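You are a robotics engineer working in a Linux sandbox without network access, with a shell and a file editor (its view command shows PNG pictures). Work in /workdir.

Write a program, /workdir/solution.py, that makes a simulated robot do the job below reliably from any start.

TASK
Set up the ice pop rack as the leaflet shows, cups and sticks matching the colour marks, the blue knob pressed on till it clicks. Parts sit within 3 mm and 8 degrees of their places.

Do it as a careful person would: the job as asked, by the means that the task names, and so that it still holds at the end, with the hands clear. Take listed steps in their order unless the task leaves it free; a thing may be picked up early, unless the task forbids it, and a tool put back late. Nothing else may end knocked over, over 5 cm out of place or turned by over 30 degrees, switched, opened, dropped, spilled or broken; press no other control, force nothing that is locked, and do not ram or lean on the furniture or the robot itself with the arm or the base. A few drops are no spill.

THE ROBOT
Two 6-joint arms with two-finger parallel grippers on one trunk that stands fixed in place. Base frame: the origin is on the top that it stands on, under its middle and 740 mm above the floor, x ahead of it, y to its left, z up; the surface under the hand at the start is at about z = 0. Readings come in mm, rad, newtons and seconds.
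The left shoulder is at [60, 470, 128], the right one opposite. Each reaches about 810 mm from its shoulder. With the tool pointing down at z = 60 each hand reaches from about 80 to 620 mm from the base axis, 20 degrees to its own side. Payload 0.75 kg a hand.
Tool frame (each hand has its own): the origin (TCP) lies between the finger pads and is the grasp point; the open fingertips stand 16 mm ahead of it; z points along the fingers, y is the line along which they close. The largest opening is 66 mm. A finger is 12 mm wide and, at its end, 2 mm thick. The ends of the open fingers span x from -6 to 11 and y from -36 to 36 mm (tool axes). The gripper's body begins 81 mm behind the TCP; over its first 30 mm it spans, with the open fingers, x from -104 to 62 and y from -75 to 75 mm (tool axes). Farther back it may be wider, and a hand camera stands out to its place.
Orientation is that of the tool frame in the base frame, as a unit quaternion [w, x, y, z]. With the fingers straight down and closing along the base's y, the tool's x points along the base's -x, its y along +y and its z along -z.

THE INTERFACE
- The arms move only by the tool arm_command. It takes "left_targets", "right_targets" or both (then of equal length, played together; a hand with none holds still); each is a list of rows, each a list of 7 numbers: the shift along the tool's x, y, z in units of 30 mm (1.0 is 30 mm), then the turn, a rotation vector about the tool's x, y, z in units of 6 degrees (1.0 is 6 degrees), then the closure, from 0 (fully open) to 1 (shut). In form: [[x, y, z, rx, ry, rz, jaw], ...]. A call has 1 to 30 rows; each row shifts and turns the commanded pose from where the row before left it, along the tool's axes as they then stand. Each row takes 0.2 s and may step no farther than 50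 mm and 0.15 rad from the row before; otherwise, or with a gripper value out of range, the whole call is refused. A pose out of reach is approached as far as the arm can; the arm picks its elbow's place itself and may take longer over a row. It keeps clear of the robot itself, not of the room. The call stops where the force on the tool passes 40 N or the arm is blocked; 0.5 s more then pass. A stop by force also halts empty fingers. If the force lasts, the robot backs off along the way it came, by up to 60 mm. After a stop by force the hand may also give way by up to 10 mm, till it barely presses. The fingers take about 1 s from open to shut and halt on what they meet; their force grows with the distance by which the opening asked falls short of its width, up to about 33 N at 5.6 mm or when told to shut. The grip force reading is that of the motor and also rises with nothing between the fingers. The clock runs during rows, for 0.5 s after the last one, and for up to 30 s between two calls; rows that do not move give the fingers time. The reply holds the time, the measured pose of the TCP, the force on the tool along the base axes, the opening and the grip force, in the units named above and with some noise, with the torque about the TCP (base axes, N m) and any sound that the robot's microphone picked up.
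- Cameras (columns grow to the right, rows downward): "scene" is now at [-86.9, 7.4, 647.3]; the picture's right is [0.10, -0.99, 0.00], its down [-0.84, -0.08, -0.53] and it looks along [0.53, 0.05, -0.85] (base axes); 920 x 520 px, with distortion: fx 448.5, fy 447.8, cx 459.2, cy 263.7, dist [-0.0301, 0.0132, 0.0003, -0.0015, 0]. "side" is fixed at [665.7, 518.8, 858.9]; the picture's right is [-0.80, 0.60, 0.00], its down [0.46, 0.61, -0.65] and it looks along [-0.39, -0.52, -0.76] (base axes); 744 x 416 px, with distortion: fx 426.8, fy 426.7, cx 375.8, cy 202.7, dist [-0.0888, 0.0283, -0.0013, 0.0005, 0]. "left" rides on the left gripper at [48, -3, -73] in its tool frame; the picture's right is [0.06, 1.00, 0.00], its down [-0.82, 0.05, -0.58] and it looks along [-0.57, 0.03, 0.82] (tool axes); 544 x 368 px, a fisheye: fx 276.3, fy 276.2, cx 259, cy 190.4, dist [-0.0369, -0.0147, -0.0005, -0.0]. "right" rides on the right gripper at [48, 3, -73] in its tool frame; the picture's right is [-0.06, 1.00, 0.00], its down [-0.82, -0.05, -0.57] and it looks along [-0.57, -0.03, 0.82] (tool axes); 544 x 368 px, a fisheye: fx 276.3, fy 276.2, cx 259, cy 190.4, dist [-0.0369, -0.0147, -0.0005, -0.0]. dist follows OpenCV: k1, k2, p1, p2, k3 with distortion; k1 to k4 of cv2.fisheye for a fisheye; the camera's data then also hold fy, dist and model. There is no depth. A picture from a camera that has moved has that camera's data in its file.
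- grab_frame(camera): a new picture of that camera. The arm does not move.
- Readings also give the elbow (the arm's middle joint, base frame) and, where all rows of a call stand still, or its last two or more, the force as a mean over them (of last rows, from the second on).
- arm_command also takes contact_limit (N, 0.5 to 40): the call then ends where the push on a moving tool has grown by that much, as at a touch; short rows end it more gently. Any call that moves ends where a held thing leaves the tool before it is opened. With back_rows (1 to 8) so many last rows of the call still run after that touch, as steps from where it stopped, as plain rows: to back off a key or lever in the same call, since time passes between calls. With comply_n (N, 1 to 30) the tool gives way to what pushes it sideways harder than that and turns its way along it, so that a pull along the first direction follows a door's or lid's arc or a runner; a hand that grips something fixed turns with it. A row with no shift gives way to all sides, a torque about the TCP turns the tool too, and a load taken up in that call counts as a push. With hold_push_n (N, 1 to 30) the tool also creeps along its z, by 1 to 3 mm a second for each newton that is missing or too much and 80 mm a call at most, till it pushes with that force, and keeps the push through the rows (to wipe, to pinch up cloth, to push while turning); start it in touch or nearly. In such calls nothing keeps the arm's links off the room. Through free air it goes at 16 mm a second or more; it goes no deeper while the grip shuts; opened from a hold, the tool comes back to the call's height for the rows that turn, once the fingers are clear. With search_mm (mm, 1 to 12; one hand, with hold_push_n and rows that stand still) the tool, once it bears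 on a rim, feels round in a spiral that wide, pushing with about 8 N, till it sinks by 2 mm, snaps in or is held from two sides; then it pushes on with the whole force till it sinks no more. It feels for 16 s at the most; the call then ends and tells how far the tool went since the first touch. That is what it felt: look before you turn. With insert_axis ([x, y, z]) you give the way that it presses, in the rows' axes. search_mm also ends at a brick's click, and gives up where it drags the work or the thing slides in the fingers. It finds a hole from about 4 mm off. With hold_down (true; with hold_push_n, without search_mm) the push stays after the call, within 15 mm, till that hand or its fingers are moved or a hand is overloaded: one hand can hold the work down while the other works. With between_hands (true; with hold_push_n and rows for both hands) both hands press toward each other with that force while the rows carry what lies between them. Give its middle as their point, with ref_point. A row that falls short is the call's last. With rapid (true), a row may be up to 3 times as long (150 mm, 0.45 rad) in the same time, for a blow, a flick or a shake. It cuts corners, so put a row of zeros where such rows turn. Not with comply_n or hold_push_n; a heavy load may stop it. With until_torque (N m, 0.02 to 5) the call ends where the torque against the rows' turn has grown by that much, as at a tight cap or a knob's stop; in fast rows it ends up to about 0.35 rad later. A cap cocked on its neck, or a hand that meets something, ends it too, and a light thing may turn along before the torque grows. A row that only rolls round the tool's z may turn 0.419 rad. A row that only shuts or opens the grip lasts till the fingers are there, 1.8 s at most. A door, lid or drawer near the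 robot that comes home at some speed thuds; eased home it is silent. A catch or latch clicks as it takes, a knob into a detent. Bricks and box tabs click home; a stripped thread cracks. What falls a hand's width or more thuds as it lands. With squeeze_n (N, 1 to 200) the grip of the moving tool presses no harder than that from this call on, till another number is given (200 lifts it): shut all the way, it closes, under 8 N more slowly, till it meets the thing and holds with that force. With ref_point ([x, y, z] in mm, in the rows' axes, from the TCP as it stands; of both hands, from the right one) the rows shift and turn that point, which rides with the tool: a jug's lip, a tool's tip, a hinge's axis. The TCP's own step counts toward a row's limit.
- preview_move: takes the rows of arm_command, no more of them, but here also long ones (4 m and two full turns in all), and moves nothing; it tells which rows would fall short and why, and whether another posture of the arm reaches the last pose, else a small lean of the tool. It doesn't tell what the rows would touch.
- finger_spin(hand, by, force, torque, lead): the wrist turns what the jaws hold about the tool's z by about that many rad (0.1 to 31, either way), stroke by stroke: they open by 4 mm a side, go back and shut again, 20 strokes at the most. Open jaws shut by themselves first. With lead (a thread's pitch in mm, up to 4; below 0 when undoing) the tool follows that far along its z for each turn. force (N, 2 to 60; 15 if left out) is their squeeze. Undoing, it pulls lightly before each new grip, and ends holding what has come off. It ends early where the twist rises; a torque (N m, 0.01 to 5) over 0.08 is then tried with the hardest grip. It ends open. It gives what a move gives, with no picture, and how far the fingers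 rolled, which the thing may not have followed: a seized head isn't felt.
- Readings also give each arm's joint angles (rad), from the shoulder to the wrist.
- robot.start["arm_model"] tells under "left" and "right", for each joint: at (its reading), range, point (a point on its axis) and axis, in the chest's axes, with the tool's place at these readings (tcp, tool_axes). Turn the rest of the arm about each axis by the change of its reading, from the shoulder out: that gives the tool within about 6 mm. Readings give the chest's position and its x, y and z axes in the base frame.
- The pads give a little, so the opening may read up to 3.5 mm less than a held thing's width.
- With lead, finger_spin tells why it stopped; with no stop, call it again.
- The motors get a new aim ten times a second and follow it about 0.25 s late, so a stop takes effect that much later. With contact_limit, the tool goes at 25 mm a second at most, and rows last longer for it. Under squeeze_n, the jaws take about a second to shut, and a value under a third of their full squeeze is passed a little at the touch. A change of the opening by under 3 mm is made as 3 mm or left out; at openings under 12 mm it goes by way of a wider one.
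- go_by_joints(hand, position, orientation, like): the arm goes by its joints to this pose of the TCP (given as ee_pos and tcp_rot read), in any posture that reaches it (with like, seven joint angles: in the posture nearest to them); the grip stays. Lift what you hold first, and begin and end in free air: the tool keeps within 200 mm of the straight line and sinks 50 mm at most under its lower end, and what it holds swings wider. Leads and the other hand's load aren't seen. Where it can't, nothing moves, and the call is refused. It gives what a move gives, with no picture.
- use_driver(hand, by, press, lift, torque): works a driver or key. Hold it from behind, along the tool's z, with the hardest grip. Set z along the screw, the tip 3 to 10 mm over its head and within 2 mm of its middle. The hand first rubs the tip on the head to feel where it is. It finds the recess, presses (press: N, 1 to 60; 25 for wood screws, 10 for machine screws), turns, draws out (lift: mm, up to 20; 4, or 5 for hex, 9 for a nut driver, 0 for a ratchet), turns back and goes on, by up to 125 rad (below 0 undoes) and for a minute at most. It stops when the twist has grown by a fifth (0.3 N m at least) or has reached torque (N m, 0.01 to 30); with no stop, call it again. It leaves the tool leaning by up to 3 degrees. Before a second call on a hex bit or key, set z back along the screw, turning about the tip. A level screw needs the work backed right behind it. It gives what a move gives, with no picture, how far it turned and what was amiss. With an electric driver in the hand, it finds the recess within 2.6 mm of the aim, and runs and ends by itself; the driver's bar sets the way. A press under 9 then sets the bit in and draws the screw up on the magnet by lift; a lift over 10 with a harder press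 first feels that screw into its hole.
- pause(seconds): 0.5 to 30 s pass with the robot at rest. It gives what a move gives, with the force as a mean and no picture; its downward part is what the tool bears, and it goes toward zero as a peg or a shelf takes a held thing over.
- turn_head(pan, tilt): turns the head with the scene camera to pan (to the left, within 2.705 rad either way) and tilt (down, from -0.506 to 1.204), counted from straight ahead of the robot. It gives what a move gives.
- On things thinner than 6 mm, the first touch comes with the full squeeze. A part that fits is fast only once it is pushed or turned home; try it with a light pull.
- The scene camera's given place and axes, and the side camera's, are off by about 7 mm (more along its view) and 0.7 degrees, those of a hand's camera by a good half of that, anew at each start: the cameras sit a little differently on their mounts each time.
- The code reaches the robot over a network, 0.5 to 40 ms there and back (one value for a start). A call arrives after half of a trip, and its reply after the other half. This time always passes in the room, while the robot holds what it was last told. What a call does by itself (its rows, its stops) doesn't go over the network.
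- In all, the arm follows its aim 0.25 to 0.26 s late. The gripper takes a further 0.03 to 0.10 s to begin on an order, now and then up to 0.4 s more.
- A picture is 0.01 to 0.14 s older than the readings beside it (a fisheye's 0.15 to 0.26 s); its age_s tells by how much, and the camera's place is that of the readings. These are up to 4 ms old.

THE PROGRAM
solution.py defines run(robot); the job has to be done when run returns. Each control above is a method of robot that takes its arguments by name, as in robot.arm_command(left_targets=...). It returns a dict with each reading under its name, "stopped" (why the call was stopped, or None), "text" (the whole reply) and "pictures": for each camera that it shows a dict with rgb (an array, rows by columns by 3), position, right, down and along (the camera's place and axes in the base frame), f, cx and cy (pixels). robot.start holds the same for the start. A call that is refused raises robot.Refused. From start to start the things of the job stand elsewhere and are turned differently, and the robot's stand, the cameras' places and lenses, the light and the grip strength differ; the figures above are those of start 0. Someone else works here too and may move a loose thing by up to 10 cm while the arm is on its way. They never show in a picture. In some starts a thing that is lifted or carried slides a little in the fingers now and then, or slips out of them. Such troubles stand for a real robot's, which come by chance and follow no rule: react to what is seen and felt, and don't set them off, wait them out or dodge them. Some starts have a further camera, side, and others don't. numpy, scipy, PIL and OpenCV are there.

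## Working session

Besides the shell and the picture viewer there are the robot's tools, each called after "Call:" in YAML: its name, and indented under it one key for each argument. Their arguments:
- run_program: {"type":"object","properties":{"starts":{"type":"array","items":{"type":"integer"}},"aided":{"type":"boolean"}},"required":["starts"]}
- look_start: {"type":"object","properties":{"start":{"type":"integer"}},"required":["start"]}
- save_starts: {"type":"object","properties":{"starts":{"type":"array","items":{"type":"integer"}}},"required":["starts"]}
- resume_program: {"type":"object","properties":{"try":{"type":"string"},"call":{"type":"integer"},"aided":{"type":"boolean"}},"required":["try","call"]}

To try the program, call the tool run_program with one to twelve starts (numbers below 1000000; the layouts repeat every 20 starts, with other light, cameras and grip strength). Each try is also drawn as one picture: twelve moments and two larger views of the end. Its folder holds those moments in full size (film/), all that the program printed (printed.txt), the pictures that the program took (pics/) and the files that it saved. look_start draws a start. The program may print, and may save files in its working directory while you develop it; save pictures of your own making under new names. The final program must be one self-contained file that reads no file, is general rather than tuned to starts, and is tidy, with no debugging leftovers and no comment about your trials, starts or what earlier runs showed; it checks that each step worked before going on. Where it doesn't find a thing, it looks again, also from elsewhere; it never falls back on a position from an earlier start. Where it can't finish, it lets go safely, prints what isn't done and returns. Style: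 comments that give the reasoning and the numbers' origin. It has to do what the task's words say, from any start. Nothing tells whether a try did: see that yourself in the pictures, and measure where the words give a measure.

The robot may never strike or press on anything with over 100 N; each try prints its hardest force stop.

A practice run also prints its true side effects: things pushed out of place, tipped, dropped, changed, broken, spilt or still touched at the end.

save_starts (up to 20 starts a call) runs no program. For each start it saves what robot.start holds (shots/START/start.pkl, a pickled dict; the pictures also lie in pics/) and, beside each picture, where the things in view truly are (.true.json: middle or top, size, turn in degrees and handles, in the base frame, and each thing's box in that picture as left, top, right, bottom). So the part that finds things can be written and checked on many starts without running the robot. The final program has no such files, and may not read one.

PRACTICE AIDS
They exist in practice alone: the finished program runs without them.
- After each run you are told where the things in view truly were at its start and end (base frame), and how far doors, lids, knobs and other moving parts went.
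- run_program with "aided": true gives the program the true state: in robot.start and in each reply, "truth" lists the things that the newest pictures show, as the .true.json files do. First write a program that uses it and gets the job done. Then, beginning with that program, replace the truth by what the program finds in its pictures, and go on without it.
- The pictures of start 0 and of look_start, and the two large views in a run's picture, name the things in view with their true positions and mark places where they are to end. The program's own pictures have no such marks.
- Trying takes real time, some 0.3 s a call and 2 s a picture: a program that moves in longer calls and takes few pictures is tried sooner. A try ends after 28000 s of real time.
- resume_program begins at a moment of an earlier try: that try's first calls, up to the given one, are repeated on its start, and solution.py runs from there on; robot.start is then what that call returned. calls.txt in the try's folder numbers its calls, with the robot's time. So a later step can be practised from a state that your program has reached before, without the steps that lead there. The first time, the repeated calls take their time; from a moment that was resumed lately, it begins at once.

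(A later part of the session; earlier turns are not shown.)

```bash
cd /workdir; cat src/00_head* src/10_geometry* src/20_shapes* src/25_parts*
```

```text
"""Set up the ice pop rack."""
import collections
import contextlib
import functools
import itertools

import cv2
import numpy as np
from numpy.linalg import norm
from scipy.optimize import least_squares
from scipy.spatial import ConvexHull
from scipy.spatial.transform import Rotation

# ---------------------------------------------------------------- geometry
# Poses are 4 x 4 matrices, lengths mm, angles rad.

DEG = np.pi / 180
UP = np.array([0.0, 0.0, 1.0])


def rot_x(a):
    c, s = np.cos(a), np.sin(a)
    return np.array([[1, 0, 0], [0, c, -s], [0, s, c]])


def rot_y(a):
    c, s = np.cos(a), np.sin(a)
    return np.array([[c, 0, s], [0, 1, 0], [-s, 0, c]])


def rot_z(a):
    c, s = np.cos(a), np.sin(a)
    return np.array([[c, -s, 0], [s, c, 0], [0, 0, 1]])


def pose(p=(0, 0, 0), R=None):
    T = np.eye(4)
    T[:3, 3] = p
    if R is not None:
        T[:3, :3] = R
    return T


def inv(T):
    return pose(-T[:3, :3].T @ T[:3, 3], T[:3, :3].T)


def apply(T, points):
    return np.asarray(points, float) @ T[:3, :3].T + T[:3, 3]


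def shifted(T, by):
    return pose(T[:3, 3] + by, T[:3, :3])


def nudge(d):
    """The pose of a shift d[:3] with a rotation vector d[3:]."""
    return pose(d[:3], cv2.Rodrigues(np.array(d[3:6], float))[0])


def as_nudge(T):
    return np.r_[T[:3, 3], Rotation.from_matrix(T[:3, :3]).as_rotvec()]


def gap(A, B):
    """Distance and angle between two poses."""
    d = as_nudge(inv(A) @ B)
    return norm(d[:3]), norm(d[3:])


def between(A, B, share):
    return A @ nudge(share * as_nudge(inv(A) @ B))


def unit(v):
    v = np.asarray(v, float)
    return v / np.maximum(norm(v, axis=-1, keepdims=True), 1e-12)


def wrap(a, period=2 * np.pi):
    return (a + period / 2) % period - period / 2


def heading(v):
    return np.arctan2(v[1], v[0])


def tilt(T):
    return np.arccos(np.clip(T[2, 2], -1, 1))


# ---------------------------------------------------------------- shapes

def box(x0, x1, y0, y1, z0, z1):
    return np.array(list(itertools.product((x0, x1), (y0, y1), (z0, z1))), float)


def taper(*levels):
    """Corners of stacked centred rectangles, each given as (z, size along x, size along y)."""
    return np.array([[i * a / 2, j * b / 2, z] for z, a, b in levels for i in (-1, 1) for j in (-1, 1)], float)


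def turned(*levels, at=(0, 0), sides=32):
    """Corners of a turned body, each level given as (z, radius)."""
    a = np.arange(sides) * 2 * np.pi / sides
    return np.vstack([np.c_[at[0] + r * np.cos(a), at[1] + r * np.sin(a), np.full(sides, z)] for z, r in levels])


def rounded(corners, radius):
    """Corners of the convex body that reaches `radius` beyond the given one on all sides."""
    ball = turned(*[(radius * np.sin(a), radius * np.cos(a)) for a in np.arange(-90, 91, 30) * DEG], sides=12)
    points = (corners[:, None] + ball).reshape(-1, 3).round(6)
    return points[ConvexHull(points).vertices]


def pierced_plate(width, length, z0, z1, holes):
    """Boxes that make up a plate with a row of holes, each given as (y, size along x, size along y)."""
    boxes, y0 = [], -length / 2
    for y, a, b in sorted(holes):
        boxes += [box(-width / 2, width / 2, y0, y - b / 2, z0, z1),
                  box(-width / 2, -a / 2, y - b / 2, y + b / 2, z0, z1),
                  box(a / 2, width / 2, y - b / 2, y + b / 2, z0, z1)]
        y0 = y + b / 2
    return boxes + [box(-width / 2, width / 2, y0, length / 2, z0, z1)]


class Shape:
    """A union of convex pieces, with points along its edges to be matched with pictures."""

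    def __init__(self, pieces, spacing=4.0):
        self.pieces = pieces
        self.corners = np.vstack(pieces)
        hulls = [ConvexHull(p) for p in pieces]
        planes = [np.unique(h.equations.round(5), axis=0) for h in hulls]
        self.planes = np.vstack(planes)
        self.first = np.cumsum([0] + [len(p) for p in planes[:-1]])
        self.middle = (self.corners.min(0) + self.corners.max(0)) / 2
        self.half = self.corners.max(0) - self.middle
        self.radius = norm(self.corners - self.middle, axis=1).max()
        rows = []
        for k, hull in enumerate(hulls):
            for f, neighbours in enumerate(hull.neighbors):
                for opposite, g in enumerate(neighbours):
                    n1, n2 = hull.equations[f, :3], hull.equations[g, :3]
                    if f < g and n1 @ n2 < 0.9999:
                        a, b = hull.points[np.delete(hull.simplices[f], opposite)]
                        count = max(1, round(norm(b - a) / spacing))
                        rows += [np.r_[a + (b - a) * (i + 0.5) / count, (b - a) / count, n1, n2, k]
                                 for i in range(count)]
        rows = np.array(rows)
        # An edge that touches another piece is only a seam of the model.
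        others = self.piece_distances(rows[:, :3])
        others[np.arange(len(rows)), rows[:, 12].astype(int)] = np.inf
        self.piece_probes = [np.vstack([p, rows[rows[:, 12] == k][::3, :3]]) for k, p in enumerate(pieces)]
        self.rows = rows
        self.keep(others.min(1) > 0.02)
        self.probes = np.vstack([self.corners, self.points])

    def keep(self, chosen):
        self.rows = self.rows[chosen]
        self.points, self.steps, self.face1, self.face2 = (self.rows[:, i:i + 3] for i in (0, 3, 6, 9))
        self.sharp = (self.face1 * self.face2).sum(1) < 0.5
        self.outward = self.face1 + self.face2

    def piece_distances(self, points):
        return np.maximum.reduceat(points @ self.planes[:, :3].T + self.planes[:, 3], self.first, axis=1)

    def distance(self, points):
        """A lower bound of each point's distance from the shape; negative inside."""
        return self.piece_distances(points).min(1)

    def ray_entry(self, eye, rays):
        """For each ray and piece, the multiple of the ray at which it enters; inf for a miss."""
        slope = rays @ self.planes[:, :3].T
        slope[np.abs(slope) < 1e-9] = 1e-9
        t = -(self.planes[:, :3] @ eye + self.planes[:, 3]) / slope
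        enter = np.maximum.reduceat(np.where(slope < 0, t, 0), self.first, axis=1)
        leave = np.minimum.reduceat(np.where(slope > 0, t, np.inf), self.first, axis=1)
        return np.where(enter < leave, enter, np.inf)

    def hides(self, eye, points):
        rays = points - eye
        return self.ray_entry(eye, rays).min(1) < 1 - 0.6 / norm(rays, axis=1)

    def edges_seen_from(self, eye):
        """Indices of the edge points that show from there, and which of them lie on an outline."""
        front1 = ((eye - self.points) * self.face1).sum(1) > 0
        front2 = ((eye - self.points) * self.face2).sum(1) > 0
        outline = front1 != front2
        index = np.flatnonzero(outline | (self.sharp & front1))
        index = index[~self.hides(eye, self.points[index] + 0.05 * self.outward[index])]
        return index, outline[index]


def clearance(bodies, others, enough=30.0):
    """The least distance between two lists of (shape, pose), up to `enough`; negative where they overlap.
    Convex pieces can only meet where an edge of one meets the other, so points along the edges tell."""
    least = enough
    middles = np.array([B[:3, :3] @ b.middle + B[:3, 3] for b, B in others]).reshape(-1, 3)
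    radii = np.array([b.radius for b, _ in others])
    for a, A in bodies:
        for k in np.flatnonzero(norm(middles - apply(A, a.middle), axis=1) < radii + a.radius + least):
            b, B = others[k]
            for one, two, T in ((a, b, inv(B) @ A), (b, a, inv(A) @ B)):
                points = apply(T, one.probes)
                points = points[(np.abs(points - two.middle) < two.half + max(least, 0)).all(1)]
                if len(points):
                    least = min(least, two.distance(points).min())
    return least


# ---------------------------------------------------------------- the things of the job
# All sizes were measured in close pictures. A thing's frame lies in the middle of its top, with z up,
# x across the rack (away from the robot) and y along it.

SLOTS = (108, 70, 32, -32, -70, -108)   # y of the rack's and the guide's slots, from the robot's left
DECK = 74.0                             # height of the rack's deck


class Kind:
    """A kind of thing. `shape` has the edges that pictures show, `hull` is the plainer body used for outlines
    and clearances. `lies` lists the ways it can come to rest as (turn from upright, how unlikely that is);
    `spins` is the number of turns about z that leave it the same."""

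    def __init__(self, name, pieces, hull=None, lies=((np.eye(3), 0),), spins=2, spacing=3.0):
        self.name, self.lies, self.spins = name, lies, spins
        self.shape = Shape(pieces, spacing)
        self.hull = Shape(hull or pieces, 2 * spacing)

    def alike(self, T):
        """All the poses in which the thing looks as it does in T."""
        return [T @ pose(R=rot_z(2 * np.pi * i / self.spins)) for i in range(self.spins)]

    def nearest(self, T, other):
        """T spun about its own z so as to match the other pose best."""
        turn = heading(T[:3, :3].T @ other[:3, 0])
        return T @ pose(R=rot_z(turn if self.spins > 2 else turn - wrap(turn, 2 * np.pi / self.spins)))

    def resting(self, R, xy, level=0.0):
        """The pose turned by R with the middle over xy and the lowest point on that level."""
        T = pose(R=R)
        return shifted(T, np.r_[xy - apply(T, self.hull.middle)[:2], level - apply(T, self.hull.corners)[:, 2].min()])


def rack_pieces(sides):
    return (pierced_plate(68.2, 291.6, -4.2, 0, [(y, 45.9, 26) for y in SLOTS])
            + [box(-44.2, 44.2, -169.1, 169.1, -DECK, 3 - DECK)]
            + [box(-33.4, 33.4, s * 142, s * 145.8, 3 - DECK, -4.2) for s in (-1, 1)]
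            + [turned((0, 4), (top - 5, 4), (top, 2.2), at=(0, y), sides=sides)
               for y, top in ((0, 32), (134, 27.6), (-134, 27.6))]
            + [box(-34.7, -34.1, y - 14, y + 14, -14.2, 0) for y in SLOTS])


def rest_pieces(length, height, holes):
    return (pierced_plate(64.5, length, -6, 0, holes)
            + [box(-37.5, 37.5, s * length / 2, s * (length / 2 - 10), -height, -6) for s in (-1, 1)])


CUP_BODY = taper((-12, 43, 23.5), (-74, 37, 17))
STICK_BLADE = taper((-28, 10.8, 3.3), (-79, 10.8, 3.3), (-84, 4.7, 1.5))
KNOB_CAP = turned((0, 10.8), (-0.6, 12.3), (-2.2, 13), (-9.2, 13), (-10.8, 12.3), (-11.4, 10.8), sides=24)
# A lying cup rests on its flange and foot at 83 degrees, a lying knob on its cap and stem at 72.
CUP = Kind("cup", pierced_plate(52, 32, -12, 0, [(0, 39.5, 19)]) + [CUP_BODY],
           [box(-26, 26, -16, 16, -12, 0), CUP_BODY],
           [(np.eye(3), 0), (rot_x(83 * DEG), 1), (rot_y(83 * DEG), 1), (rot_x(np.pi), 2),
            (rot_x(25 * DEG), 2), (rot_y(25 * DEG), 2)], spacing=2.0)
STICK = Kind("stick", [rounded(box(-8.8, 8.8, -2.8, 2.8, -24.8, -3.2), 3.2), STICK_BLADE],
             [box(-12, 12, -6, 6, -28, 0), STICK_BLADE],
             [(rot_x(90 * DEG), 1), (rot_y(90 * DEG), 1.5), (rot_x(60 * DEG), 2.5), (rot_x(115 * DEG), 2.5)],
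             spacing=1.5)
KNOB = Kind("knob", [KNOB_CAP, turned((-11.4, 8.4), (-26, 8.4), sides=24)],
            [turned((0, 13), (-11.4, 13), sides=12), turned((-11.4, 8.4), (-26, 8.4), sides=12)],
            [(np.eye(3), 0), (rot_x(72 * DEG), 1), (rot_x(np.pi), 1)], spins=16, spacing=1.5)
GUIDE = Kind("guide", pierced_plate(56, 292, -8, 0, [(y, 12.3, 4.4) for y in SLOTS] + [(y, 9, 9) for y in (-134, 0, 134)]),
             [box(-28, 28, -146, 146, -8, 0)])
# On the rack the guide's sides can't be told from the deck's, white on white, so it is known by the rims of its holes.
GUIDE_HOLES = Shape(GUIDE.shape.pieces, 1.5)
GUIDE_HOLES.keep((np.abs(GUIDE_HOLES.points[:, 0]) < 10) & (GUIDE_HOLES.points[:, 2] > -0.1))
GUIDE_HOLES.outward[:, 2] = 0
RACK = Kind("rack", rack_pieces(32), rack_pieces(8), spins=1)
MARK = Kind("mark", [box(-35, -34.1, -14, 14, -14.2, 0)])
CUP_REST = Kind("cup rest", rest_pieces(188, 66, [(y, 47, 27) for y in (-62, 0, 62)]))
STICK_REST = Kind("stick rest", rest_pieces(168, 62, []))
BATTENS = Kind("battens", [box(-36, 36, -95, 95, -14, 0)])
# The leaflet is an A3 board that leans back by 30 degrees on a prop; its frame lies in the middle of its foot.
BOARD = [(x + d, y, z) for x, z in ((0, 0), (148, 257)) for y in (-210, 210) for d in (0, 0.5)]
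LEAFLET = Kind("leaflet", [np.array(BOARD)], [np.array(BOARD + [(200, -210, 0), (200, 210, 0)])], spins=1, spacing=8.0)

# The places that take a part upright: {holder: [(part, y, height of the part's top over the holder's)]}.
SOCKETS = {RACK: [(CUP, y, 12) for y in SLOTS] + [(GUIDE, 0, 20)],
           GUIDE: [(STICK, y, 28) for y in SLOTS] + [(KNOB, 0, 26)],
           CUP_REST: [(CUP, y, 12) for y in (-62, 0, 62)],
           STICK_REST: [(STICK, y, 28) for y in (-52, 0, 52)]}
ENTRY = {CUP: 62, STICK: 56, KNOB: 12, GUIDE: 20}   # how far over its seat a part begins to go in
```

```bash
cd /workdir; cat src/27_body* src/30_view* src/40_fit*
```

```text
# ---------------------------------------------------------------- the robot's body
# An arm is worked with six angles: waist, shoulder, elbow, forearm roll, wrist pitch and wrist roll.
# Its lengths and limits are those of robot.start["arm_model"]; the outer sizes were measured in pictures.

SIDES = {"left": 1, "right": -1}
UPPER_ARM, FOREARM, HAND = np.array([60.0, 0.0, 300.0]), 300.0, 199.7
LOWEST = np.array([-2.9, -1.7, 0.3, -2.6, 0.25, -3.0])   # a little inside the stops, and off the straight
HIGHEST = np.array([2.9, 1.17, 2.95, 2.6, 2.15, 3.0])    # elbow and wrist, where the arm loses a direction
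WIDEST = 66.0
PAD = np.array([3.9, 0.0, 15.4])                         # the middle of the fingertips in the tool's frame


def shoulder(hand):
    return np.array([60.0, 470.0 * SIDES[hand], 128.0])


def links(hand, q):
    """Poses of the waist, the upper arm, the forearm and the tool."""
    waist = pose(shoulder(hand), rot_z(q[0]))
    upper = waist @ pose(R=rot_y(q[1]))
    fore = upper @ pose(UPPER_ARM, rot_y(q[2]) @ rot_z(q[3]))
    return waist, upper, fore, fore @ pose((0, 0, FOREARM), rot_y(q[4]) @ rot_z(q[5])) @ pose((0, 0, HAND))


def tool_at(hand, q):
    return links(hand, q)[3]


def joints_for(hand, T):
    """The elbow-up angles that put the tool at T; out of reach, the elbow comes out straight."""
    wrist = T[:3, 3] - HAND * T[:3, 2] - shoulder(hand)
    length, bend = norm(UPPER_ARM), np.arctan2(UPPER_ARM[0], UPPER_ARM[2])
    elbow = np.arccos(np.clip((wrist @ wrist - length ** 2 - FOREARM ** 2) / (2 * length * FOREARM), -1, 1))
    lean = np.arctan2(norm(wrist[:2]), wrist[2]) - np.arctan2(FOREARM * np.sin(elbow), length + FOREARM * np.cos(elbow))
    M = (rot_z(heading(wrist)) @ rot_y(lean + elbow)).T @ T[:3, :3]
    return np.array([heading(wrist), lean - bend, elbow + bend,
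                     np.arctan2(M[1, 2], M[0, 2]), np.arccos(np.clip(M[2, 2], -1, 1)), np.arctan2(M[2, 1], -M[2, 0])])


def joints_read(hand, reading):
    turn = Rotation.from_quat(np.roll(reading[hand + "_tcp_rot"], -1))
    return joints_for(hand, pose(reading[hand + "_ee_pos"], turn.as_matrix()))


def leeway(q):
    """The angle left to the nearest joint limit."""
    return min((q - LOWEST).min(), (HIGHEST - q).min())


def finger(side, opening=0.0, pad=0.0):
    """A finger in the tool's frame. The fingers toe in: their tips meet first."""
    levels = ((15.4 + pad, (-1.1 - pad, 8.9 + pad), (-pad, 1.4 + pad)),
              (-40.0, (-21.2 - pad, 19.5 + pad), (5.5 - pad, 26.7 + pad)))
    return np.array([(x, side * (y + opening / 2), z) for z, xs, ys in levels for x in xs for y in ys])


def finger_root(side, opening):
    levels = ((-38, (-22, 21), (4.5, 28)), (-50, (-27, 33), (5, 33)), (-72, (-30, 35), (7, 40)))
    return np.array([(x, side * (y + opening / 2), z) for z, xs, ys in levels for x in xs for y in ys])


@functools.cache
def fingers(opening, pad=0.0):
    return Shape([finger(s, opening, pad) for s in (-1, 1)] + [finger_root(s, opening) for s in (-1, 1)], 5)


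def finger_blade(side):
    """A shut finger with only those edges that the real one has."""
    shape = Shape([finger(side)], 3)
    shape.keep(shape.points[:, 2] > -38)
    return shape


FINGER_BLADES = {s: finger_blade(s) for s in (-1, 1)}
# The rail, the motor and wrist, the unused camera on its bracket, and the hand camera; each 4 mm too big.
PALM = Shape([box(-36, 29, -79, 79, -115, -72), box(-42, 42, -44, 44, -235, -111),
              box(-108, -30, -26, 26, -135, -74), box(25, 66, -12, 12, -100, -62)], 12)
WAIST_BODY = Shape([box(-45, 45, -62, 62, -50, 40)], 20)
UPPER_BODY = Shape([box(-28, 28, -45, 45, 0, 270), box(-28, 90, -45, 45, 255, 335)], 20)
FOREARM_BODY = Shape([box(-30, 30, -45, 45, -25, 325)], 20)
# The arms' feet with their supply boxes, and the head's pole, which leans back.
STAND = Shape([p for y in (-470, 470) for p in (turned((0, 112), (22, 112), at=(60, y), sides=8),
                                               turned((22, 78), (85, 66), at=(60, y), sides=8),
                                               box(-170, -20, y - 60, y + 60, 0, 65))]
              + [turned((0, 54), (25, 54), (70, 40), sides=12),
                 np.vstack([box(-28, 28, -24, 24, 50, 51), box(-135, -100, -18, 18, 500, 501)])], 12)


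def camera_mount(hand):
    """The hand camera's nominal pose in the tool's frame, as the task gives it."""
    s = SIDES[hand]
    return pose([47.8, -2.85 * s, -73.3], Rotation.from_euler("xyz", [-35.05, 0, 90 - 3.45 * s], degrees=True).as_matrix())


def arm_bodies(hand, q, opening):
    """The arm as (shape, pose) pairs, from the fingers inward."""
    waist, upper, fore, tool = links(hand, q)
    return [(fingers(round(opening)), tool), (PALM, tool), (FOREARM_BODY, fore), (UPPER_BODY, upper), (WAIST_BODY, waist)]


# ---------------------------------------------------------------- pictures

# Colours as log(red / green), log(blue / green), sampled in light and shade from white-balanced pictures.
COLOURS = {"table": [(-0.47, -0.06), (-0.7, -0.05), (-0.38, -0.24)],
           "pale": [(-0.14, -0.05), (-0.03, -0.1)],
           "wood": [(0.14, -0.47), (0.25, -0.52), (0.08, -0.33)],
           "red": [(0.45, -0.08), (0.7, -0.3), (0.9, -0.13), (1.6, -0.15)],
           "yellow": [(0.03, -0.8), (0.1, -1.3), (0.15, -2.2)],
           "green": [(-0.62, -0.48), (-0.9, -0.73), (-1.3, -1.0), (-0.5, -0.9), (-0.6, -1.4)],
           "blue": [(-0.5, 0.35), (-0.9, 0.7)]}
POP_COLOURS = ("red", "yellow", "green")


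def colour_tables():
    """Each colour's share of a pixel, on a grid of the two logarithms from -2.56 to 2.56 in steps of 0.04."""
    grid = np.stack(np.meshgrid(*2 * [np.arange(-64, 64) * 0.04], indexing="ij"), -1)
    near = np.array([np.exp(-norm(grid[:, :, None] - samples, axis=-1).min(-1) / 0.05) for samples in COLOURS.values()])
    return dict(zip(COLOURS, (near / near.sum(0)).astype(np.float32)))


COLOUR_TABLES = colour_tables()


class View:
    """One picture, its lens, and the pose of its camera (x right, y down, z ahead).
    `covers` lists the robot's own bodies, which may hide things."""

    def __init__(self, picture, covers=()):
        self.picture, self.covers = picture, list(covers)
        self.rgb = np.ascontiguousarray(picture["rgb"])
        self.height, self.width = self.rgb.shape[:2]
        self.focal = np.array([picture["f"], picture.get("fy", picture["f"])], float)
        self.centre = np.array([picture["cx"], picture["cy"]], float)
        self.dist = np.array(picture.get("dist", np.zeros(5)), float)
        self.fisheye = picture.get("model") == "fisheye"
        axes = np.column_stack([picture[k] for k in ("right", "down", "along")])
        self.T = pose(picture["position"], Rotation.from_matrix(axes).as_matrix())
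        self.tone = cv2.GaussianBlur(self.rgb.astype(np.float32), (0, 0), 0.6)
        v, u = np.indices((self.height, self.width))
        # A fisheye's picture is black from 285 pixels off its centre on.
        self.clear = np.hypot(u - self.centre[0], v - self.centre[1]) < (278 if self.fisheye else np.inf)
        # The blue-green table fills much of each picture and serves as the white balance.
        r, g, b = cv2.split(self.tone + 2)
        cast = [1.15, 1, 0.92]
        for _ in range(2):
            red, blue = r / g / cast[0], b / g / cast[2]
            self.table = (red < 0.75) & (red > 0.45) & (blue > 0.85) & (blue < 1.2) & (g > 40)
            if self.table.mean() > 0.03:
                cast = [np.median((r / g)[self.table]) / 0.62, 1, np.median((b / g)[self.table]) / 0.95]
        balanced = self.tone / np.float32(cast)
        balanced[(np.minimum(r, g) > 235) & (b < 0.8 * g)] = (250, 240, 80)   # yellow that is burnt out
        logs = np.log(balanced + 6)
        self.hue = tuple(np.clip((logs[..., c] - logs[..., 1]) / 0.04 + 64.5, 0, 127).astype(np.uint8) for c in (0, 2))
        self.paints = {}

    def robot(self):
        return grown(self.silhouette(self.covers), 1)

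    def ground(self):
        """For every fourth pixel, the point at the table's level that it looks at."""
        pixels = np.stack(np.meshgrid(np.arange(1.5, self.width, 4), np.arange(1.5, self.height, 4)), -1)
        return self.on_level(pixels, 0).reshape(*pixels.shape[:2], 3)

    def paint(self, colour):
        """How much each pixel has of a colour, from 0 to 1."""
        if colour not in self.paints:
            light = np.clip(self.tone.max(2) / 35 - 1.3, 0, 1)   # the robot is grey too, but dark
            share = 1 - light if colour == "dark" else COLOUR_TABLES[colour][self.hue]
            self.paints[colour] = share * self.clear * (light if colour == "pale" else 1)
        return self.paints[colour]

    def lens(self, points):
        """Pixels of points in the camera's frame."""
        x, y, z = np.moveaxis(points, -1, 0)
        k = self.dist
        if self.fisheye:
            r = np.hypot(x, y) + 1e-9
            a = np.minimum(np.arctan2(r, z), 1.5)
            s = a * a
            scale = a * (1 + s * (k[0] + s * (k[1] + s * (k[2] + s * k[3])))) / r
            flat = [x * scale, y * scale]
        else:
            x, y = x / np.maximum(z, 1e-3), y / np.maximum(z, 1e-3)
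            s = np.minimum(x * x + y * y, 4)
            scale = 1 + s * (k[0] + s * (k[1] + s * k[4]))
            flat = [x * scale + 2 * k[2] * x * y + k[3] * (s + 2 * x * x),
                    y * scale + 2 * k[3] * x * y + k[2] * (s + 2 * y * y)]
        return np.stack(flat, -1) * self.focal + self.centre

    def pixels(self, points):
        return self.lens(apply(inv(self.T), points))

    def rays(self, pixels):
        """Unit directions in the base frame."""
        flat = (np.asarray(pixels, float).reshape(-1, 2) - self.centre) / self.focal
        k = self.dist
        if self.fisheye:
            r = a = norm(flat, axis=1) + 1e-9
            for _ in range(8):
                s = a * a
                a = r / (1 + s * (k[0] + s * (k[1] + s * (k[2] + s * k[3]))))
            own = np.c_[flat * (np.sin(a) / r)[:, None], np.cos(a)]
        else:
            own = unit(np.c_[cv2.undistortPoints(flat[:, None], np.eye(3), k)[:, 0], np.ones(len(flat))])
        return own @ self.T[:3, :3].T

    def on_level(self, pixels, z):
        rays = self.rays(pixels)
        return self.T[:3, 3] + rays * ((z - self.T[2, 3]) / np.minimum(rays[:, 2:], -1e-3))

    def scale(self, point):
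        """Pixels to a mm at a point."""
        own = apply(inv(self.T), point)
        return self.focal[0] / max(norm(own) if self.fisheye else own[2], 20)

    def silhouette(self, bodies):
        """A mask of the pixels that a list of (shape, pose) takes up."""
        mask = np.zeros((self.height, self.width), np.uint8)
        for shape, T in bodies:
            for points in shape.piece_probes:
                own = apply(inv(self.T) @ T, points)
                own = own[own[:, 2] > 0.3 * norm(own, axis=1)]
                if len(own) > 2:
                    cv2.fillConvexPoly(mask, cv2.convexHull((self.lens(own) * 4).astype(np.int32)), 1, shift=2)
        return mask

    def shows(self, pixels, margin=2):
        u, v = np.moveaxis(pixels, -1, 0)
        inside = (u > margin) & (v > margin) & (u < self.width - 1 - margin) & (v < self.height - 1 - margin)
        return inside & self.clear[v.round().astype(int) * inside, u.round().astype(int) * inside]


def grown(mask, pixels):
    return cv2.dilate(mask.astype(np.uint8), np.ones((2 * pixels + 1,) * 2, np.uint8)) > 0


def sample(image, pixels):
    """Bilinear values of an image at an (n, m, 2) array of pixels."""
    pixels = pixels.astype(np.float32)
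    return cv2.remap(image, pixels[..., 0], pixels[..., 1], cv2.INTER_LINEAR, borderMode=cv2.BORDER_REPLICATE)


# ---------------------------------------------------------------- fitting shapes to pictures

# A shape as a picture should show it: `seen` and the poses in `covers` are in the camera's frame.
Sight = collections.namedtuple("Sight", "view shape seen covers colour")


def sight(view, shape, T, covers=(), colour=None, camera=None):
    """A sight from poses in the base frame. The covers stay put in the picture if another camera pose is tried."""
    back = inv(view.T)
    return Sight(view, shape, (back if camera is None else inv(camera)) @ T, [(s, back @ C) for s, C in covers], colour)


class Edges:
    """The edge points of a shape that a picture should show, and the picture's edges within `reach` pixels of each."""

    def __init__(self, sight, reach):
        view, shape, seen, covers, colour = sight
        index, outline = shape.edges_seen_from(inv(seen)[:3, 3])
        there = apply(seen, shape.points[index])
        keep = view.shows(view.lens(there), 4) & (there[:, 2] > 5)
        for other, T in covers:
            if keep.any():
                keep[keep] = ~other.hides(inv(T)[:3, 3], apply(inv(T), there[keep]))
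        index, outline, there = index[keep], outline[keep], there[keep]
        self.view, self.points, self.outline = view, shape.points[index], outline
        self.start = view.lens(there)
        run = view.lens(there + shape.steps[index] @ seen[:3, :3].T) - self.start
        outward = view.lens(there + 0.1 * shape.outward[index] @ seen[:3, :3].T) - self.start
        along = unit(run)
        self.normal = along[:, ::-1] * [1, -1]
        self.normal *= np.where((self.normal * outward).sum(1) < 0, -1, 1)[:, None]
        # An edge's error is alike over a dozen pixels, so that many make one measurement.
        self.worth = np.minimum(norm(run, axis=1) / 12, 1)
        steps = np.arange(-reach - 2, reach + 2.1, 0.5)
        self.peak = self.offset = np.zeros((0, len(steps) - 8))
        if not len(index):
            return
        lines = self.start[:, None] + steps[:, None] * self.normal[:, None]
        profile = sum(sample(view.tone, lines + s * along[:, None]) for s in (-1.5, 0, 1.5)) / 3
        strength = norm(profile[:, 4:-2] - profile[:, 2:-4], axis=2)
        before, here, after = strength[:, :-2], strength[:, 1:-1], strength[:, 2:]
        is_peak = (here >= before) & (here > after) & view.shows(lines[:, 4:-4])
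        self.offset = steps[4:-4] + is_peak * 0.25 * (after - before) / np.maximum(2 * here - before - after, 1e-6)
        # Grain and texture give slopes of 1 to 4 grey levels a pixel, the more the brighter it is.
        faint = 2.5 + 0.025 * norm(profile[:, 4:-4], axis=2)
        self.peak = is_peak * here ** 2 / (here ** 2 + faint ** 2)
        if shape is GUIDE_HOLES:
            # Far holes are two pixels wide. That it gets darker into a hole keeps its two rims apart.
            self.peak *= (profile[:, 5:-3] - profile[:, 3:-5]).sum(2) < 0
        elif colour:
            # An outline lies where the colour ends. Colours wash out at grazing angles, so the rest still counts a little.
            share = sample(view.paint(colour), lines)
            inside, outside = share[:, :-8], share[:, 8:]
            self.peak *= 0.25 + 0.75 * np.where(outline[:, None], inside * (1 - 0.6 * outside), np.maximum(inside, outside))

    def moved(self, seen):
        return ((self.view.lens(apply(seen, self.points)) - self.start) * self.normal).sum(1)

    def choose(self, seen, spread):
        """For each point the likeliest picture edge, and how well it agrees (0 to 1)."""
        miss = self.offset - self.moved(seen)[:, None]
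        belief = self.peak * np.exp(-0.5 * (miss / spread) ** 2)
        best = np.arange(len(miss)), belief.argmax(1)
        return self.offset[best], belief[best]

    def share(self, seen):
        return self.choose(seen, 1.0)[1] @ self.worth / (self.worth.sum() + 0.5)


Fit = collections.namedtuple("Fit", "x spread shares")


def fit(sights, spread, reaches=(8, 3), start=None):
    """Adjust numbers x till the edges of sights(x) lie on the pictures' edges. x is held to zero with the
    covariance or standard deviations `spread`. Gives x, its covariance and each sight's share of found edges."""
    spread = np.array(spread, float)
    prior = np.linalg.inv(spread) if spread.ndim == 2 else np.diag(spread ** -2.0)
    x = np.zeros(len(prior)) if start is None else np.array(start, float)
    for reach in reaches:
        sets = [Edges(s, reach) for s in sights(x)]

        def moved(x):
            return np.concatenate([e.moved(s.seen) for e, s in zip(sets, sights(x))])

        J = np.column_stack([moved(x + d) / 1e-4 for d in 1e-4 * np.eye(len(x))])
        worth = np.concatenate([e.worth for e in sets]) / 0.5 ** 2   # an edge is good to half a pixel
        for blur in np.geomspace(reach / 2, max(reach / 6, 0.8), 5):
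            goal, belief = (np.concatenate(c) for c in zip(*[e.choose(s.seen, blur) for e, s in zip(sets, sights(x))]))
            weighted = J.T * worth * belief
            information = weighted @ J + prior
            x += np.linalg.solve(information, weighted @ (goal - moved(x)) - prior @ x)
    return Fit(x, np.linalg.inv(information), [e.share(s.seen) for e, s in zip(sets, sights(x))])


def search_and_fit(sights, spread, draws=2500, tries=4):
    """Like fit, for a start that may be far off: draw x by chance, and fit the draws that meet most edges."""
    spread = np.array(spread, float)
    rng = np.random.default_rng(0)
    xs = rng.multivariate_normal(np.zeros(len(spread)), spread if spread.ndim == 2 else np.diag(spread ** 2), draws)
    xs *= rng.uniform(0.3, 1.3, (draws, 1))
    score, zero = np.zeros(draws), np.zeros(len(spread))
    nearby = [sights(d) for d in 1e-4 * np.eye(len(spread))]
    for k, s in enumerate(sights(zero)):
        e = Edges(s, 1)
        some = rng.permutation(len(e.points))[:150]
        if len(some):
            there = apply(s.seen, e.points[some])
            J = np.array([apply(other[k].seen, e.points[some]) - there for other in nearby]) / 1e-4
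            pixels = s.view.lens(there + np.tensordot(xs, J, 1))
            soft = cv2.GaussianBlur(s.view.tone, (0, 0), 1.5)
            slope = norm(sample(soft, pixels + e.normal[some]) - sample(soft, pixels - e.normal[some]), axis=2)
            met = slope / (slope + 8)
            if s.colour:
                met *= 0.3 + sample(s.view.paint(s.colour), pixels - 3 * e.normal[some])
            score += met @ e.worth[some] * len(e.points) / len(some)
    starts = [zero, *xs[np.argsort(-score)[:tries]]]
    return max((fit(sights, spread, (10, 5, 3), x) for x in starts), key=lambda f: sum(f.shares))


def varied(T, d, about):
    """T shifted by d[:3] and turned by d[3:] round its own point `about`, both in the axes that T is given in."""
    centre = apply(T, about)
    return pose(centre) @ nudge(d) @ pose(-centre) @ T


# How a shape meets a colour. In pixels: `whole` is its area, `shown` the part that is not hidden, and `gain` the
# colour that it takes in less what it lacks or leaves just outside. `quality` (up to 1) leaves out the blurred border.
Match = collections.namedtuple("Match", "whole shown gain quality")


class Patch:
    """A square of a picture on a grid of up to 49 x 49 rays: where a colour shows, and how far off the known
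    things are. Pixels that are not `free` belong to another thing of that colour and tell nothing."""

    def __init__(self, view, colour, free, centre, half, covers):
        self.view, self.eye = view, view.T[:3, 3]
        self.step = max(1.0, half / 24)
        self.size = 2 * int(half / self.step) + 1
        self.corner = centre - self.step * (self.size // 2)
        pixels = self.corner + self.step * np.stack(np.meshgrid(*2 * [np.arange(self.size)]), -1)
        self.counts = view.shows(pixels) & (sample(free.astype(np.float32), pixels) > 0.5)
        self.paint = sample(view.paint(colour), pixels) * self.counts
        self.rays = view.rays(pixels)
        self.depth = np.full((self.size, self.size), np.inf)
        for shape, T in covers:
            self.depth = np.minimum(self.depth, self.depths(shape, T))

    def depths(self, shape, T):
        to_middle = apply(T, shape.middle) - self.eye
        near = norm(np.cross(self.rays, to_middle), axis=1) < shape.radius
        depths = np.full(len(self.rays), np.inf)
        if near.any():
            depths[near] = shape.ray_entry(apply(inv(T), self.eye), self.rays[near] @ T[:3, :3]).min(1)
        return depths.reshape(self.size, self.size)

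    def match(self, shape, T):
        depths = self.depths(shape, T)
        shown = (depths < self.depth + 2) & self.counts
        whole = np.isfinite(depths)
        gain = (2 * self.paint[shown] - 1).sum() - self.paint[grown(shown, 2) & ~whole].sum()
        core = shown & ~grown(~whole | (depths > self.depth + 2), 1)
        rim = grown(shown, 3) & ~grown(whole, 1) & self.counts
        quality = self.paint[core].sum() / (core.sum() + 1) - self.paint[rim].sum() / (rim.sum() + 1)
        return Match(*self.step ** 2 * np.array([whole.sum(), shown.sum(), gain]), quality)

    def slide(self, shape, T, reach):
        """Shift the shape on its level, by up to `reach` pixels, to where its outline takes in most colour.
        Gives the gain in pixels and the pose."""
        middle = apply(T, shape.middle)
        corners = ((self.view.pixels(apply(T, shape.corners)) - self.corner) / self.step * 4).astype(np.int32)
        outline = np.zeros((self.size, self.size), np.float32)
        for piece in np.split(corners, np.cumsum([len(p) for p in shape.pieces[:-1]])):
            cv2.fillConvexPoly(outline, cv2.convexHull(piece), 1, shift=2)
        value = self.paint - (1 - self.paint) * self.counts * (self.depth > norm(middle - self.eye))
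        n = max(1, int(reach / self.step))
        gain = cv2.matchTemplate(np.pad(value.astype(np.float32), n), outline, cv2.TM_CCORR)
        by = np.array(cv2.minMaxLoc(gain)[3]) - n
        there = self.view.on_level(self.view.pixels(middle) + by * self.step, middle[2])[0]
        return gain.max() * self.step ** 2, shifted(T, there - middle)
```

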